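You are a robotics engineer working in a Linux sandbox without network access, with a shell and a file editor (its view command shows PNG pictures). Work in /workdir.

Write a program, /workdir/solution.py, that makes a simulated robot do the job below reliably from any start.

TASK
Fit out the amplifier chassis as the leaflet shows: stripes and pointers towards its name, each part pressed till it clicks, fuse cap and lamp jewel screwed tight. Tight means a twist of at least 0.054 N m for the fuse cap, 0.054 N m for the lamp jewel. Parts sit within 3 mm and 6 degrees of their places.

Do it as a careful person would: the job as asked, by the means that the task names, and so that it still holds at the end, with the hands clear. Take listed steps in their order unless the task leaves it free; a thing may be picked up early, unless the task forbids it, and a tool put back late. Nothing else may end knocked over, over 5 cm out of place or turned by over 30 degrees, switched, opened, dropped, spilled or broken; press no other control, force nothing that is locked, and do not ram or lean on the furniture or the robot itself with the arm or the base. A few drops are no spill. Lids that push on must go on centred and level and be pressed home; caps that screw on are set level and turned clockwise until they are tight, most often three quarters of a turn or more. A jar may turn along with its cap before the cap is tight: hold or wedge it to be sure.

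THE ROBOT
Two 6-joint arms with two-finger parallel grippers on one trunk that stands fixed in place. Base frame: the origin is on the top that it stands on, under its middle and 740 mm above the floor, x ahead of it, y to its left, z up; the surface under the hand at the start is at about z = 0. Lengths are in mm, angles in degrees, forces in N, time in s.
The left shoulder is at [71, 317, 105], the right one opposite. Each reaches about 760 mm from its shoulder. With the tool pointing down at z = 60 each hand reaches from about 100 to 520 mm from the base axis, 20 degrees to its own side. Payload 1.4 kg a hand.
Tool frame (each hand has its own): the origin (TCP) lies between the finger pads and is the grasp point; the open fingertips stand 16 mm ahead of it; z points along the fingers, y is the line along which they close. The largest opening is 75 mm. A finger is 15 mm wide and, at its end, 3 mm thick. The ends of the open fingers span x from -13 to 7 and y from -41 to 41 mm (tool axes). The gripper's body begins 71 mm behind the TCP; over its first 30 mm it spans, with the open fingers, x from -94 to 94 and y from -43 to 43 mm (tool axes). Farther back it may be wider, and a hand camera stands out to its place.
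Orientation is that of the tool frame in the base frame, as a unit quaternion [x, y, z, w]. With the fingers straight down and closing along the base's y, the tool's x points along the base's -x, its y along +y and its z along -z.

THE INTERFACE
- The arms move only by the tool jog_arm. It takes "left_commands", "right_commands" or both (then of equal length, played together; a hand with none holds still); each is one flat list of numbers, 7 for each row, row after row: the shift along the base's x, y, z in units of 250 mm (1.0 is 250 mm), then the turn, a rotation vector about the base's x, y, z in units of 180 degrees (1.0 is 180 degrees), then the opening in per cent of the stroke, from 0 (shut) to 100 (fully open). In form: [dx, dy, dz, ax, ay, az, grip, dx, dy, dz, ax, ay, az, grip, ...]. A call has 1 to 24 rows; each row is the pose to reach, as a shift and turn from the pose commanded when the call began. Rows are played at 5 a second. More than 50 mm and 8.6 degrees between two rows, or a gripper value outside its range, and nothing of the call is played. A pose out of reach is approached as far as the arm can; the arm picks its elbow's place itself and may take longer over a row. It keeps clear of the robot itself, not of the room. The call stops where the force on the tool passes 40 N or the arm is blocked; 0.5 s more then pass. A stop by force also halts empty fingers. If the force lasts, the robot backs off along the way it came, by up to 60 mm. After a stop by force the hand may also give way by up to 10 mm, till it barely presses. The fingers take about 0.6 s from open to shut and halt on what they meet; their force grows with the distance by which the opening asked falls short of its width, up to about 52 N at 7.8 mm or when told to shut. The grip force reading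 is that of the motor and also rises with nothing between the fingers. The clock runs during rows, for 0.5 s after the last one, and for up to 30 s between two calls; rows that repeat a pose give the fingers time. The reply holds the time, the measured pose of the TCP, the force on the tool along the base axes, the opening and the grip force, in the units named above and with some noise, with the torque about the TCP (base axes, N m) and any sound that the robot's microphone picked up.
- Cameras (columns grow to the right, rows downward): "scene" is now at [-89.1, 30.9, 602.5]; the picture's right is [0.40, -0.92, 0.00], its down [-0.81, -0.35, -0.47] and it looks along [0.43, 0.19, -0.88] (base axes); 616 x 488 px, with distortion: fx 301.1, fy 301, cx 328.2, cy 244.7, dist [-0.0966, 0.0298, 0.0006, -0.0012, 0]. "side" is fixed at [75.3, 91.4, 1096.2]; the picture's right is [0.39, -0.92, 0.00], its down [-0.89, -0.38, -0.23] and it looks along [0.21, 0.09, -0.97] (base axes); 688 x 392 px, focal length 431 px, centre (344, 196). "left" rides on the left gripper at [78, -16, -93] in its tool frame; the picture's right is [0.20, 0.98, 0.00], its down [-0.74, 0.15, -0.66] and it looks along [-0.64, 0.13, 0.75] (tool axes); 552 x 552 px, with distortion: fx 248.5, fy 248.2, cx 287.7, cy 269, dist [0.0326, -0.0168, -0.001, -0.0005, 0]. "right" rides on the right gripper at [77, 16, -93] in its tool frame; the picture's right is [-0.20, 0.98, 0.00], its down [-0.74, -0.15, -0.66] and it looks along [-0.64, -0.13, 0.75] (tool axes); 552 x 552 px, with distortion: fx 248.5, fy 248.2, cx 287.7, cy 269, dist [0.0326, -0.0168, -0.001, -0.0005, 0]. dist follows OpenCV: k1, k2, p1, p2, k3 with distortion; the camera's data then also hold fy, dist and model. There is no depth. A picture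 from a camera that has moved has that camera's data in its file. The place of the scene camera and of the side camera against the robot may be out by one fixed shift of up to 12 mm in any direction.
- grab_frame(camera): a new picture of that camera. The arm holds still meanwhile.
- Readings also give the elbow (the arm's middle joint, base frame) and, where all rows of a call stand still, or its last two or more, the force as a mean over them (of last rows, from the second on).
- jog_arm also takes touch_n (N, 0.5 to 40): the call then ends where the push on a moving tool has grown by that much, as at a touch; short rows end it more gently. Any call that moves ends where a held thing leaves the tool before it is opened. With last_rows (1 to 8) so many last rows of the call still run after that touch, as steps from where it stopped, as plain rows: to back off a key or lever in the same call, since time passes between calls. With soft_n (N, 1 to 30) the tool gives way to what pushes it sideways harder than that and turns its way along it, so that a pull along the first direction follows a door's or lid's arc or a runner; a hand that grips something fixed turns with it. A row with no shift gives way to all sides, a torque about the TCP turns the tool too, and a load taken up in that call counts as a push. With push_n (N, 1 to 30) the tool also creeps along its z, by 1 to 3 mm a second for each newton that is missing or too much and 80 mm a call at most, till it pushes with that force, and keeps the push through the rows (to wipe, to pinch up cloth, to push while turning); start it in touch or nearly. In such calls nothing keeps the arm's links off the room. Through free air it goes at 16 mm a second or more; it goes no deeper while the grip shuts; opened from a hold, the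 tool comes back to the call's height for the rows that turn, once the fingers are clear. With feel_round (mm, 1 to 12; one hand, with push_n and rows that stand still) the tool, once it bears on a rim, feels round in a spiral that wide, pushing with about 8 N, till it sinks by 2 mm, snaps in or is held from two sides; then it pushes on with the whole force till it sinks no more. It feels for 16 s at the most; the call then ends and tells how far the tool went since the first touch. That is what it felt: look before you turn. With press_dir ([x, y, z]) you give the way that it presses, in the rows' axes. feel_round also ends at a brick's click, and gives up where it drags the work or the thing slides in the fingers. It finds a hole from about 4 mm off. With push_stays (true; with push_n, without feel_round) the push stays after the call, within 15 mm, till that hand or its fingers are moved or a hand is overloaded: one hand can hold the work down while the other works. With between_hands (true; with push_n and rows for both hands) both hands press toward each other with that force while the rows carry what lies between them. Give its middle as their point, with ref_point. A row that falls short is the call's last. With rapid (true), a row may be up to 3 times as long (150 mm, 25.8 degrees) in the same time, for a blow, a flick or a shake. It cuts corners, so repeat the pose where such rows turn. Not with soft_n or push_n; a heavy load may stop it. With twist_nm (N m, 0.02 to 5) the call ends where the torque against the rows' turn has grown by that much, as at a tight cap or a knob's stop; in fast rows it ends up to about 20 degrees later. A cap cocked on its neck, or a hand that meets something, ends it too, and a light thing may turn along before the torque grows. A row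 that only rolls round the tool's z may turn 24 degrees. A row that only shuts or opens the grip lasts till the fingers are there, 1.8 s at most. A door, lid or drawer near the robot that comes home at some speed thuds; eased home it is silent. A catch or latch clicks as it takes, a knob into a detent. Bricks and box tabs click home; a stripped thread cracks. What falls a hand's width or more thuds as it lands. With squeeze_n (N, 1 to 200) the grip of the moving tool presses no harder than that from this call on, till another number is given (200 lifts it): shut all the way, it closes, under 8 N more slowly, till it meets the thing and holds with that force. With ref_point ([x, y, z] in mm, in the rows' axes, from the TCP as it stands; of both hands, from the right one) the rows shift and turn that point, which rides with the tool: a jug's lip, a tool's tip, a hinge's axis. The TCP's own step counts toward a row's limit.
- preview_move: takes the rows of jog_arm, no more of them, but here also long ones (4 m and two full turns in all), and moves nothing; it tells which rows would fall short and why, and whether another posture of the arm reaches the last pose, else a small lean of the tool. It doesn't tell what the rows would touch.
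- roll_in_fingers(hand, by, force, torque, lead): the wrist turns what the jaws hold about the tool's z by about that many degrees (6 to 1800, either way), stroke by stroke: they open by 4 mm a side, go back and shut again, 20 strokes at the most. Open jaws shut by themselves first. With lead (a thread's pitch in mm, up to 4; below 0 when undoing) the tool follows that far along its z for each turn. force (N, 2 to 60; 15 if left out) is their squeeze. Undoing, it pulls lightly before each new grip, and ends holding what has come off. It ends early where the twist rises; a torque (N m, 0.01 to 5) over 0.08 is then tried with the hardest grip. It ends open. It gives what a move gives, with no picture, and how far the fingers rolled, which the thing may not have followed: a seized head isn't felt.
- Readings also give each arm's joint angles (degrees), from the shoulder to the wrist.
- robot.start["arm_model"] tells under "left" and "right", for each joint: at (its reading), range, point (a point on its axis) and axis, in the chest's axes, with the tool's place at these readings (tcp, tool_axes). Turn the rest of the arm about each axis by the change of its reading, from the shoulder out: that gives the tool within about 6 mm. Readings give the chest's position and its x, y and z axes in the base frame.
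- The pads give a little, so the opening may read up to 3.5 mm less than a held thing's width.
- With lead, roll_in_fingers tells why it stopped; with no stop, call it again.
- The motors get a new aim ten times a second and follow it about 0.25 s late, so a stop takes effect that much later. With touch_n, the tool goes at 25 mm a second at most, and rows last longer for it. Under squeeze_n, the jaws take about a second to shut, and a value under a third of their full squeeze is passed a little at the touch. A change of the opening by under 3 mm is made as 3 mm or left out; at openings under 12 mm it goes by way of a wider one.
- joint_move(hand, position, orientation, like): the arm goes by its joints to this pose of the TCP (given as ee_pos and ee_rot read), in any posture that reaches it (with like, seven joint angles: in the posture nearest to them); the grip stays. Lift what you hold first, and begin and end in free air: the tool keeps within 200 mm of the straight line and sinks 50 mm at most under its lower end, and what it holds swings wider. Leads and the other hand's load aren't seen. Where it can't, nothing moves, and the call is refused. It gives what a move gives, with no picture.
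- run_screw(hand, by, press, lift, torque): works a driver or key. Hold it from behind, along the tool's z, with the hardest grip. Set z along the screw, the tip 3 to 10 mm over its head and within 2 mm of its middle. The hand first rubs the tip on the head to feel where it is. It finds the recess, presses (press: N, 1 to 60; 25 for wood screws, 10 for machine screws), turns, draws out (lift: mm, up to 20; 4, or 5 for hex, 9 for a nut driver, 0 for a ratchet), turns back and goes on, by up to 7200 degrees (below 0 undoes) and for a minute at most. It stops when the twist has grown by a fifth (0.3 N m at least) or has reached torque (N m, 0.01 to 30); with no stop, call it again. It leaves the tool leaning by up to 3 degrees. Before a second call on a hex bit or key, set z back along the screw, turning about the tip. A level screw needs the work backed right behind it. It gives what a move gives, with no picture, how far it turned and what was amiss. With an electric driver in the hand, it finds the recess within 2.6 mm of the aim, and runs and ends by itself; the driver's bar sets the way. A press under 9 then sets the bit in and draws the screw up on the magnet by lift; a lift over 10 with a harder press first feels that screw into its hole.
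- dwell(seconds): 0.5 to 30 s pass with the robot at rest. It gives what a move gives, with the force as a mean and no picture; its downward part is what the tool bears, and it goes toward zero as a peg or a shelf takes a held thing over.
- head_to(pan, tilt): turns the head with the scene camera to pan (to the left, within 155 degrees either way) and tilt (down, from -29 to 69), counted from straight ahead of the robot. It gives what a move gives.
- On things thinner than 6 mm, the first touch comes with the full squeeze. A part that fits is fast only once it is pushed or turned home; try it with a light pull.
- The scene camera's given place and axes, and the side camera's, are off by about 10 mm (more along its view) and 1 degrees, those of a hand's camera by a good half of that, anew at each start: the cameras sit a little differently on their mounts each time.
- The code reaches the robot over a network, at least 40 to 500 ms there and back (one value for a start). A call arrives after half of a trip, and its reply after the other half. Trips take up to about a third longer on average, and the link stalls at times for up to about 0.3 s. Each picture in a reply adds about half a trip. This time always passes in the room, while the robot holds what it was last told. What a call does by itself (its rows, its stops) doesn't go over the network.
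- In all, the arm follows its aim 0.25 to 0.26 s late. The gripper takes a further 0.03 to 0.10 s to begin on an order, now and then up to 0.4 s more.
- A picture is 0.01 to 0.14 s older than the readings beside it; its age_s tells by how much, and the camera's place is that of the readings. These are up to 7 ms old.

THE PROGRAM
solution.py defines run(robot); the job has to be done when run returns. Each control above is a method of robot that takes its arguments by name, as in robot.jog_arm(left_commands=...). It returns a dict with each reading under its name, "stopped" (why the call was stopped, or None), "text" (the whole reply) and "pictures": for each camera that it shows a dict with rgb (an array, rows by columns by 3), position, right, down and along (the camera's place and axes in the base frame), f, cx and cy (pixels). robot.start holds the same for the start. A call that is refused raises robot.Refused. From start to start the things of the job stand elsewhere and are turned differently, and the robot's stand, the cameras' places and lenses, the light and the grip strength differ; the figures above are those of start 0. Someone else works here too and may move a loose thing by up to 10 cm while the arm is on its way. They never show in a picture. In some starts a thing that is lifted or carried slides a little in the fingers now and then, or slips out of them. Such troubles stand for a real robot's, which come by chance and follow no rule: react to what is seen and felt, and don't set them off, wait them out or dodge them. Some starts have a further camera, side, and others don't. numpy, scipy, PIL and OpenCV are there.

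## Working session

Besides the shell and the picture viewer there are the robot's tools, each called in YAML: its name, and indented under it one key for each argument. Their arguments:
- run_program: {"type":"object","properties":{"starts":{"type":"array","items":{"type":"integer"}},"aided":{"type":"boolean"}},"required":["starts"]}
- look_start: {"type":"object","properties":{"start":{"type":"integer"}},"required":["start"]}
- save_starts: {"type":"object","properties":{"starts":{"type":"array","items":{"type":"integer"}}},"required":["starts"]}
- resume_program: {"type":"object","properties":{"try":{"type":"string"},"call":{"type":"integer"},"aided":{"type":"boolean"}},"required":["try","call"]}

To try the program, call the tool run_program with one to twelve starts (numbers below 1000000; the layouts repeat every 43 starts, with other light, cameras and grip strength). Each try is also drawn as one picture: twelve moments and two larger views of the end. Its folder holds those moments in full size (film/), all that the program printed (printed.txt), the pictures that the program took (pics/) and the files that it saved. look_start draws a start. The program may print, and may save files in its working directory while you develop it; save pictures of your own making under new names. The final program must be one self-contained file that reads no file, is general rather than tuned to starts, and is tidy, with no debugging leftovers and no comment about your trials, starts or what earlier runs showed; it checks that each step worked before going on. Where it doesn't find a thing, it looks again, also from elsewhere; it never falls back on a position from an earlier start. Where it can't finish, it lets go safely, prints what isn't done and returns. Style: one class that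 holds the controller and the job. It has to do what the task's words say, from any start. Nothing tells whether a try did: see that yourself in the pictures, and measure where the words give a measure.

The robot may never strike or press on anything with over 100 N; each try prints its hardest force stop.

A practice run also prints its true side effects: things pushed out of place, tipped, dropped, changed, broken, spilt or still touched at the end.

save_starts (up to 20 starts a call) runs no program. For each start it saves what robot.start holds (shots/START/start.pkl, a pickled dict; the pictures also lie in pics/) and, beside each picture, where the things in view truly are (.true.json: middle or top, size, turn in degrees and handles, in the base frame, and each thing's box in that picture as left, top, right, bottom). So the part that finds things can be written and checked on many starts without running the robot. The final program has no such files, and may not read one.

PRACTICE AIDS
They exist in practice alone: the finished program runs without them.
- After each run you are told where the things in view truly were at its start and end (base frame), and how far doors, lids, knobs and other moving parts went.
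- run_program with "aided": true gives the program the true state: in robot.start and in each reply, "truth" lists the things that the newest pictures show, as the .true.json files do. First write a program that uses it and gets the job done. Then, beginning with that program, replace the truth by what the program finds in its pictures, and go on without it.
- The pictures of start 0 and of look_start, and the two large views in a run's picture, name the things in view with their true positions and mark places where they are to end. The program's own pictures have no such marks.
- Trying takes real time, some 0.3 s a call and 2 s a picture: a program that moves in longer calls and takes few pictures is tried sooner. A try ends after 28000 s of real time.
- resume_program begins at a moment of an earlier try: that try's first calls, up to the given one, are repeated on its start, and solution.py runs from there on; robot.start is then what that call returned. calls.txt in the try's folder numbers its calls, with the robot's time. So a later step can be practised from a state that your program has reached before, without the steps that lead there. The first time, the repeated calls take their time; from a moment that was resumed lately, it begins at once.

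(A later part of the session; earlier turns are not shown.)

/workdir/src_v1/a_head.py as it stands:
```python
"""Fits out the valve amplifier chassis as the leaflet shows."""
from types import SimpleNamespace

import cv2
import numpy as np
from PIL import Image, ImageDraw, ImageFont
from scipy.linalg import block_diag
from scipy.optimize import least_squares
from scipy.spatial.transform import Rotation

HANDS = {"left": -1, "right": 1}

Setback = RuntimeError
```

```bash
            self.glide(hand, above(6), 6)
        else:
            raise Setback(f"a {kind.name} does not go into its place")
        part.pose = self.where(spot) @ turn("z", yaw)
        if spot.final and kind.fastening != "screw":
            spot.done = True
        else:
            self.glide(hand, shift(0, 0, height - 1) @ tool)
        self.note_support(part)
        self.let_go(hand, retreat)

    def screw(self, part):
        """Turns a cap that rests on its thread clockwise, stroke by stroke, till two strokes meet a clear twist."""
        kind, seat = part.kind, part.spot
        style = np.flatnonzero(kind.grasps.tilt == 0)[0]
        options = []
        for hand in HANDS:
            costs = self.grasp_costs(hand, kind, kind.grasps, self.where(seat), self.obstacles(hand, [part]), RISE)[style]
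            for steps, first in product(range(4, 13), range(len(costs))):
                options.append((np.roll(costs, -first)[:steps + 1].max() - 0.6 * steps, hand, AZIMUTHS[first], 10 * steps))
        cost, hand, end, stroke = min(options)
        if not np.isfinite(cost):
            raise Setback(f"no hand has room to turn the {kind.name}")
        retreat = kind.grasps.retreat[style]

        def tool(angle, height):
            return shift(0, 0, height) @ self.where(seat) @ turn("z", end + angle) @ kind.grasps.tool[style, 0]

        self.set_opening(hand, kind.opening)
        self.travel(hand, self.joints_for(hand, tool(stroke, kind.rest + retreat)))
        self.settle(hand)
        view = self.steady_view(hand)
        if not self.measure(part, [view]):
            self.lose(part)
            raise Setback(f"the {kind.name} is not on its thread")
        joints = lambda angles, height: self.joints_for(hand, tool(angles, height) @ inverse(view.wobble))
        self.glide(hand, tool(stroke, kind.rest) @ inverse(view.wobble))
        twists, marks = [], np.linspace(stroke, 0, int(stroke / 25) + 2)
        while not seat.done and len(twists) * stroke < MOST_TURNS * 360:
            height = kind.rest * max(1 - len(twists) * stroke / 720, 0) + 1
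            self.follow(hand, joints(marks[::-1] if twists else marks[:1], height))
            self.settle(hand, 1.2)
            self.set_opening(hand, 0, squeeze_n=kind.squeeze)
            moments = []
            for start, stop in zip(marks, marks[1:]):
                self.follow(hand, joints(np.linspace(start, stop, 3)[1:], height - 7))
                moments.append(self.reply[hand + "_moment"][2])
            self.follow(hand, joints(marks[-1:], height))
            self.set_opening(hand, kind.opening)
            twists.append(np.array(moments))
            seat.done = len(twists) > 2 and min(twists[-1].max(), twists[-2].max()) > np.median(twists[0]) + TIGHT
        self.glide(hand, tool(0, retreat))
        if not seat.done:
            raise Setback(f"the {kind.name} does not come tight")
E
cat > src/j_job.py <<'E'

    # ------------------------------------------------------------ the job

    def lay_out(self):
        """Lists the parts, their holders and their seats, the seats in the leaflet's order."""
        shapes = {name: make_shape(((0, 0), (radius, 0), (radius, height), (0, height)), (height,))
                  for name, (radius, height) in FIXTURES.items()}

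        def fixture(name, x, y, z):
            return name and SimpleNamespace(name=name, kind=shapes[name], local=shift(x, y, z))

        for kind in self.kinds.values():
            for x, y, z in kind.seats:
                self.seats.append(make_spot("chassis", shift(x, y, z), kind.stem, fixture(kind.socket, x, y, 0), kind))
            for tray, x, y, z in kind.slots:
                holder = fixture(kind.holder, x, y, TRAY_FLOOR)
                slot = make_spot(tray, shift(x, y, z), TRAY_FLOOR + holder.kind.height + 1 - z if holder else 0, holder)
                self.holders += [slot] if holder else []
                self.parts.append(SimpleNamespace(kind=kind, slot=slot, pose=None, turn_known=False))

    def survey(self):
        """Finds the chassis, calibrates both arms on it and finds the parts."""
        score, chassis = self.find_chassis(self.make_view(self.robot.start["pictures"]["scene"]))
        self.set_landmark("chassis", chassis)
        for hand, side in HANDS.items():
            self.set_landmark(hand, chassis @ shift(0, -side * TRAY_OFFSET, -CHASSIS_TOP))
        self.lay_out()
        self.unseen = [carry(chassis, box_points(*box, top, top, 1.3)) for *box, top in UNSEEN]
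        for hand in HANDS:
            self.hand_view(hand)
            self.rise(hand, 45)
        views = []
        for hand, point, distance in SURVEY:
            for _ in range(3):
                try:
                    views.append(self.look_at(hand, carry(self.chassis, [point])[0], distance, 62, views[-3:]))
                    break
                except Setback as setback:
                    print(setback)
        self.anchor_again(views)
        self.unseen = []
        near = lambda part: [view for view in views if view.hand == part.slot.landmark][-5:]
        for part in self.parts:
            part.pose = self.where(part.slot)
            self.note_support(part)
        for part in self.parts:
            if not self.measure(part, near(part)):
                self.lose(part)
        for part in self.parts:
            if part.pose is None:
                self.locate(part, near(part))

    def loose_parts(self):
        return [part for part in self.parts if not (part.pose is not None and part.spot and part.spot.done)]

    def advance(self, seat):
        """Makes one move towards filling a seat."""
        for part in self.loose_parts():
            if part.pose is None:
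                self.locate(part)
        parts = [part for part in self.loose_parts() if part.kind is seat.kind]
        for part in parts:
            if part.spot is seat and seat.kind.fastening == "screw":
                return self.screw(part)
        moves = []
        for part in sorted(parts, key=lambda part: not is_upright(part.pose)):
            if is_upright(part.pose) or not moves:
                moves += filter(None, [self.plan_move(part, seat)])
        for part in self.loose_parts():
            if not moves and not is_upright(part.pose):
                moves += filter(None, [self.plan_move(part, next(s for s in self.seats if s.kind is part.kind and not s.done))])
        if not moves:
            raise Setback(f"no hand can bring a {seat.kind.name} to its place")
        move = min(moves, key=lambda move: move.cost)
        self.pick(move)
        self.put(move.hand, move.spot, move.yaw, move.retreat)
        self.check(move.part, move.hand)

    def check(self, part, hand):
        """Looks whether a part that was just let go has stayed."""
        if part.spot and part.spot.done:
            part.foot, part.sunk = self.where(part.spot)[2, 3], part.spot.sunk * bool(part.spot.fixture)
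        self.take_reply(self.robot.dwell(seconds=0.5))
        self.measure(part, [self.steady_view(hand)])

    def recover(self):
        raise SystemExit

    def work(self):
        self.survey()
        for seat in self.seats:
            for _ in range(MOST_MOVES):
                if seat.done:
                    break
                try:
                    self.advance(seat)
                except Setback as setback:
                    print(setback)
                    self.recover()
            if not seat.done:
                return
E
python3 - <<'E'
def sub(f,a,b):
    s=open('/workdir/src/'+f).read();assert a in s,(f,a);open('/workdir/src/'+f,'w').write(s.replace(a,b,1))
sub('c_math.py','def turn_costs','''def make_spot(landmark, local, sunk=0.0, fixture=None, kind=None):
    """A place for a part: its pose there and how deep it sits; a spot for one kind is that kind's seat."""
    def suits(part):
        return part.kind is kind if kind else part.kind.holder == fixture.name

    return SimpleNamespace(landmark=landmark, local=local, sunk=sunk, fixture=fixture, kind=kind,
                           final=kind is not None, done=False, suits=suits)


def is_upright(pose):
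    return pose[2, 2] > 0.96


def turn_costs''')
open('/workdir/src/b_kinds.py','a').write('''
# ---------------------------------------------------------------- the job

# The first views: hand, what it looks at (in the chassis' frame), from how far.
SURVEY = (("right", (-30, -70, 0), 190), ("right", (-30, -70, 0), 190), ("right", (0, -290, -30), 210),
          ("right", (30, -310, -30), 210), ("right", (-20, -330, -30), 210),
          ("left", (-30, 50, 0), 190), ("left", (-30, 50, 0), 190), ("left", (0, 290, -20), 220),
          ("left", (30, 330, -20), 220), ("left", (40, 430, -30), 220), ("left", (0, 440, -30), 220))
# What the hands keep clear of till they have seen the parts: from and to along x and y, top.
UNSEEN = ((-160, 170, 150, 560, 62), (-130, 130, -445, -175, 25))
RISE = 12.0
DETOUR = 6.0
PUSHES = (8, 14, 20, 26, 32)
# Where a part is tried, in turn, round the place where its socket is seen.
PECKS = ((0, 0), (0, 0), (1.2, 0), (-1.2, 0), (0, 1.2), (0, -1.2), (2, 1.5), (-2, -1.5), (-2, 1.5), (2, -1.5))
# The twist beyond that of the loose thread at which a cap counts as tight (N m).
TIGHT = 0.1
MOST_TURNS = 5
MOST_MOVES = 12
''')
E
python3 build.py && python3 -c "import core" && wc -l core.py
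```

```text
1830 core.py
```

```bash
cd /workdir && ls && wc -l src/* && cat build.py && cat src/a_head.py src/b_const.py src/b_kinds.py
```

```text
__pycache__
build.py
close.pkl
core.py
data.pkl
dev.py
devfit.py
err.py
fake.py
fing.py
fm.pkl
kin0.py
lab.py
marks.py
mkclose.py
mkdata.py
mont.py
pics
poses6.pkl
prof.pkl
prof.py
prof2.py
runs
sfm.pkl
sfm.py
shots
show.sh
solution.py
src
src_v1
st
start0
t1.py
t10.py
t11.py
t12.py
t2.py
t20.py
t21.py
t22.py
t23.py
t24.py
t25.py
t26.py
t27.py
t28.py
t29.py
t3.py
t4.py
t5.py
t6.py
t7.py
t8.py
t9.py
tab.py
tab2.py
v
views6.pkl
vis.py
   15 src/a_head.py
   71 src/b_const.py
   93 src/b_kinds.py
  423 src/c_math.py
  205 src/d_class.py
  121 src/e_plan.py
  286 src/f_see.py
  228 src/g_find.py
  110 src/h_move.py
  177 src/i_hand.py
  101 src/j_job.py
 1830 total
import glob,sys
src=''.join(open(f).read() for f in sorted(glob.glob('/workdir/src/[a-y]_*.py')))
open('/workdir/core.py','w').write(src)
if len(sys.argv)>1 and sys.argv[1]=='final': open('/workdir/solution.py','w').write(src+open('/workdir/src/z_run.py').read())
"""Fits out the valve amplifier chassis as the leaflet shows."""
import re
from itertools import product
from types import SimpleNamespace

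import cv2
import numpy as np
from PIL import Image, ImageDraw, ImageFont
from scipy.linalg import block_diag
from scipy.optimize import least_squares
from scipy.spatial.transform import Rotation

HANDS = {"left": -1, "right": 1}

Setback = RuntimeError
# ---------------------------------------------------------------- the robot (mm, degrees)

OPEN = 75.0
TCP_OFFSET = (44.0, 0.0, 166.3)
# Calibration of an arm: six joint offsets, the step from the camera's nominal tool frame to the
# true one, how far joints 2 to 5 sag for each metre of lever that the hand's weight has, the base's step.
CALIBRATION_MEAN = np.array([0.0] * 12 + [0.9, 0.9, 5.4, 3.3] + [0.0, 0.0, 0.0, 0.0, -0.8])
CALIBRATION_SPREAD = np.array([2.0] * 6 + [5.0] * 3 + [0.6] * 3 + [0.5, 0.6, 1.5, 1.5] + [12.0] * 3 + [0.5, 0.6])
# What the calibration leaves unexplained at the TCP, mostly play in the joints.
WOBBLE = np.array([0.6, 0.6, 0.4, 0.2, 0.2, 0.2])
# A fading shake of all joints leaves them in the middle of their friction.
SHAKE = np.outer([0.6, 0.6, -0.5, -0.5, 0.4, 0.4, -0.3, -0.3, 0.2, 0.2, -0.1, -0.1, 0, 0], [1, 1, -1, 1, 1, 1])
# A slight wobble of all joints lets a part that is being lowered find its socket.
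DITHER = np.array([0.3, 0.3, -0.4, 0.7, 0.6, 0.4])
# How far each joint gives way (degrees for each N m).
GIVE = np.degrees(1 / np.array([80, 80, 80, 10, 10, 10]))
# Outline of the finger on the camera's side and of the other one: tool x, depth behind the pad, tool z.
FINGER_OUTLINES = (
    np.array([(-53.4, 2.5, -37.9), (-17.5, 0, 1), (-4.9, 0, 15.2), (5.4, 0, 15), (5, 2.9, 16.8),
              (5.3, 7.8, -11.2), (5.1, 25, -51.9)]),
    np.array([(-53.9, 2.4, -37.5), (-18.1, 0, 2), (-5.6, 0, 16), (4.6, 0, 16.1), (5.6, 2.4, 16),
              (5.6, 7.3, -11.2), (5.5, 22.6, -47.8), (4.2, 24.4, -59.8)]))
FINGER_ROOT = np.array([(6, 0, -17), (6, 4, -63), (6, 27, -63), (-62, 3, -57)])
# Cuts through a finger: tool z, its far edge's x, its thickness at the near and at the far edge.
FINGER_CUTS = np.array([(16, -5, 3, 3), (2, -18, 6, 4), (-14, -30, 9, 6), (-26, -42, 14, 9), (-38, -57, 20, 14),
                        (-45, -76, 23, 20), (-48, -94, 25, 24), (-62, -94, 27, 25)])
# The fingers' rail, the camera's boom, the camera and the wrist: from and to along tool x, y and z.
HAND_BOXES = ((-94, 8, -43, 43, -80, -56), (-16, 60, -22, 22, -108, -88), (60, 96, -34, 34, -112, -72),
              (-125, 37, -81, 81, -195, -137))
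PALM = ((-94, 0, -56), (8, 0, -56), (8, 0, -88), (60, 0, -88), (60, 0, -72), (96, 0, -72))
AZIMUTHS = np.arange(0, 360, 10)
FINGER_GAP = 12.0
PARKED = np.array([-70.0, -15.0, 95.0, 70.0, 90.0, 0.0])

# ---------------------------------------------------------------- the map of heights

MAP_CORNER = np.array([-300.0, -1000.0])
MAP_CELL = 2.0
MAP_SHAPE = (650, 1000)
MARGINS = np.array([0, 2, 4, 6, 10, 14, 20, 28])

# ---------------------------------------------------------------- the chassis (origin: middle of its top)

CHASSIS_TOP = 50.0
MARK_PITCH = 0.5
# Pin holes of a socket: radius of their ring, radius of a hole, their angles.
PIN_RINGS = {"octal": (8.73, 1.3, 22.5 + 45 * np.arange(8)), "noval": (5.95, 1.0, 36 * np.arange(-4, 5))}
# Names and sockets that a camera finds its place by: what, where, width, height.
MARKS = (
    ("FILTER", (43.0, 31.27, 0), 30.7, 6.6), ("FILTER", (43.0, -30.7, 0), 30.7, 6.6),
    ("RECT", (-28.92, 107.6, 0), 23.6, 6.3), ("POWER", (-28.83, 40.05, 0), 31.2, 6.2),
    ("POWER", (-28.83, -27.9, 0), 31.2, 6.2), ("FUSE 2A", (-24.85, -83.02, 0), 31.0, 5.6),
    ("PILOT", (-36.9, -128.2, 0), 25.6, 6.4), ("PRE 1", (-91.03, 122.76, 0), 25.8, 6.5),
    ("PRE 2", (-90.87, 70.04, 0), 25.4, 6.5), ("PRE 3", (-90.9, 17.9, 0), 25.0, 6.4),
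    ("GAIN", (-90.9, -31.7, 0), 21.2, 6.2), ("TONE", (-90.85, -77.45, 0), 23.8, 6.4),
    ("LEVEL", (-90.87, -123.9, 0), 29.0, 6.6),
    *(("octal", (x, y, 14), 22, 21) for x, y in ((72, 31), (72, -31), (0, 108), (0, 40), (0, -28))),
    *(("noval", (-70, y, 11), 17, 16) for y in (122, 70, 18)))

# The chassis' box and transformers, the trays and the bin beside them: from and to along x and y, top.
FURNITURE = ((-109, 109, -148, 148, 0), (42, 102, 72, 142, 56), (42, 102, -142, -72, 56), (-170, 160, -760, -462, 25))
TRAY_HALF = (129.8, 135.1)
TRAY_OFFSET = 310.0
TRAY_FLOOR = 5.0
TRAY_RIM = 12.7
TRAY_EDGE = 2.0
# The chassis' colour in units of the trays' grey.
CHASSIS_SHADE = 0.83
# Sockets and holders: radius and height.
FIXTURES = {"octal": (17.4, 13.3), "noval": (11, 11), "ring": (9, 12.3), "post": (6.8, 20), "lamp": (6.5, 17),
            "shaft": (3, 15)}

# ---------------------------------------------------------------- the parts (origin: foot; the stripe faces -x)

TINTS = ("dark", "smoky", "blue", "red", "cream", "yellow")
OCTAL_FOOT = ((0, 0), (3.9, 0), (3.9, 14))
# profile: radius and height; grips: heights to take it at; depth: how far ahead of the TCP it is held;
# bare: the fingertips stay above this height; stem: how deep it sits in its socket; push: what seats it (N);
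# slots: where it waits (tray, x, y, height); seats: where it goes on the chassis.
KINDS = {
    "filter capacitor": dict(
        profile=(*OCTAL_FOOT, (16, 14), (16, 21), (16.4, 21.1), (16.4, 73), (15.6, 74.8), (12.5, 76.2), (0, 76.2)),
        rims=(14, 21, 76.2), stripe=((16.5, 14.6), (16.5, 70)), stripe_width=4.4, stripe_tint="yellow",
        paints=((16, 14, 18, "dark"), (16, 28, 70, "blue")),
        grips=(37, 50, 64), depth=0, bare=15, squeeze=40,
        holder="octal", socket="octal", stem=14, rest=7.5, fastening="press",
        slots=[("left", 0, y, 7) for y in (-80, 80)], seats=[(72, -31, 0), (72, 31, 0)]),
    "power valve": dict(
        profile=(*OCTAL_FOOT, (15.9, 14), (15.9, 36.8), (14.6, 36.9), (14.6, 79), (13.2, 83.4), (7.8, 89.2), (0, 91.8)),
        rims=(14, 36.8), stripe=((16.1, 14.3), (16.1, 34.7)), stripe_width=4.4, stripe_tint="yellow",
        paints=((15, 16, 34, "dark"), (8, 44, 76, "dark")),
        grips=(56, 70), depth=0, bare=37, squeeze=30,
        holder="octal", socket="octal", stem=14, rest=7.5, fastening="press",
        slots=[("left", 77, y, 7) for y in (-80, 0)], seats=[(0, -28, 0), (0, 40, 0)]),
    "rectifier valve": dict(
        profile=(*OCTAL_FOOT, (16.2, 14), (16.2, 36.8), (14.1, 36.9), (17.2, 47.4), (19.6, 63), (18.2, 70.6),
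                 (13.5, 80.6), (12.9, 89), (10, 93.8), (0, 99)),
        rims=(14, 36.8), stripe=((16.4, 14.4), (16.4, 34.8)), stripe_width=4.4, stripe_tint="yellow",
        paints=((16, 16, 34, "red"), (8, 46, 70, "dark")),
        grips=(63,), depth=0, bare=15, squeeze=30,
        holder="octal", socket="octal", stem=14, rest=7.5, fastening="press",
        slots=[("left", 77, 80, 7)], seats=[(0, 108, 0)]),
    "preamp valve": dict(
        profile=((0, 0), (6, 0), (6, 9), (10.6, 9), (10.6, 47), (9, 50.8), (1.2, 55.5), (1.1, 59), (0, 59)),
        rims=(), stripe=((10.8, 9.7), (10.8, 42.9)), stripe_width=4.4, stripe_tint="yellow",
        paints=((8, 14, 48, "smoky"),),
        grips=(28, 38), depth=0, bare=10, squeeze=30,
        holder="noval", socket="noval", stem=9, rest=6, fastening="press",
        slots=[("left", -77, y, 9) for y in (-80, 0, 80)], seats=[(-70, y, 2) for y in (18, 70, 122)]),
    "valve shield": dict(
        profile=((0, 0), (13, 0), (13, 64.5), (5.6, 64.5), (0, 64.5)),
        rims=(64.5,), stripe=None,
        paints=((12, 6, 56, "smoky"), (0, 64.5, 64.5, "dark")),
        grips=(38, 52), depth=0, bare=2, squeeze=30,
        holder=None, socket=None, stem=62, rest=3.5, fastening="press",
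        slots=[("right", 77, y, 5) for y in (80, 0, -80)], seats=[(-70, y, -1.5) for y in (122, 70, 18)]),
    "glass fuse": dict(
        profile=((0, 0), (2.9, 0), (2.9, 33), (0, 33)),
        rims=(33,), stripe=None,
        paints=((2, 18, 32, "smoky"),),
        grips=(28,), depth=11, bare=22, squeeze=25,
        holder="ring", socket="post", stem=20.5, rest=0, fastening=None,
        slots=[("right", -77, 80, 5)], seats=[(-4, -83, 0)]),
    "lamp jewel": dict(
        profile=((0, 0), (10.6, 0), (10.6, 17.7), (8.9, 20), (0, 20)),
        rims=(17.7,), stripe=None,
        paints=((8, 12, 19, "red"),),
        grips=(11,), depth=7, bare=1.5, squeeze=25,
        holder=None, socket="lamp", stem=16, rest=3, fastening="screw",
        slots=[("right", -77, -80, 5)], seats=[(-16, -128, 1)]),
    "fuse cap": dict(
        profile=((0, 0), (11.1, 0), (11.1, 21.7), (8.6, 24.4), (0, 24.4)),
        rims=(21.7,), stripe=None,
        paints=((10, 5, 22, "dark"),),
        grips=(14,), depth=5, bare=2, squeeze=25,
        holder=None, socket="post", stem=8.5, rest=3, fastening="screw",
        slots=[("right", -77, 0, 5)], seats=[(-4, -83, 12)]),
    "control knob": dict(
        profile=((0, 0), (13.5, 0), (13.5, 4), (10, 4), (10, 19.9), (0, 19.9)),
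        rims=(4, 19.9), stripe=((10.6, 6), (10.6, 20.8), (0, 20.8)), stripe_width=2, stripe_tint="smoky",
        paints=((9, 6, 19, "cream"),),
        grips=(13,), depth=8, bare=4.5, squeeze=40,
        holder=None, socket="shaft", stem=13, rest=6, fastening="press",
        slots=[("right", 0, y, 5) for y in (80, 0, -80)], seats=[(-70, y, 2) for y in (-32, -78, -124)]),
}

# ---------------------------------------------------------------- the job

# The first views: hand, what it looks at (in the chassis' frame), from how far.
SURVEY = (("right", (-30, -70, 0), 190), ("right", (-30, -70, 0), 190), ("right", (0, -290, -30), 210),
          ("right", (30, -310, -30), 210), ("right", (-20, -330, -30), 210),
          ("left", (-30, 50, 0), 190), ("left", (-30, 50, 0), 190), ("left", (0, 290, -20), 220),
          ("left", (30, 330, -20), 220), ("left", (40, 430, -30), 220), ("left", (0, 440, -30), 220))
# What the hands keep clear of till they have seen the parts: from and to along x and y, top.
UNSEEN = ((-160, 170, 150, 560, 62), (-130, 130, -445, -175, 25))
RISE = 12.0
DETOUR = 6.0
PUSHES = (8, 14, 20, 26, 32)
# Where a part is tried, in turn, round the place where its socket is seen.
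PECKS = ((0, 0), (0, 0), (1.2, 0), (-1.2, 0), (0, 1.2), (0, -1.2), (2, 1.5), (-2, -1.5), (-2, 1.5), (2, -1.5))
# The twist beyond that of the loose thread at which a cap counts as tight (N m).
TIGHT = 0.1
MOST_TURNS = 5
MOST_MOVES = 12
```

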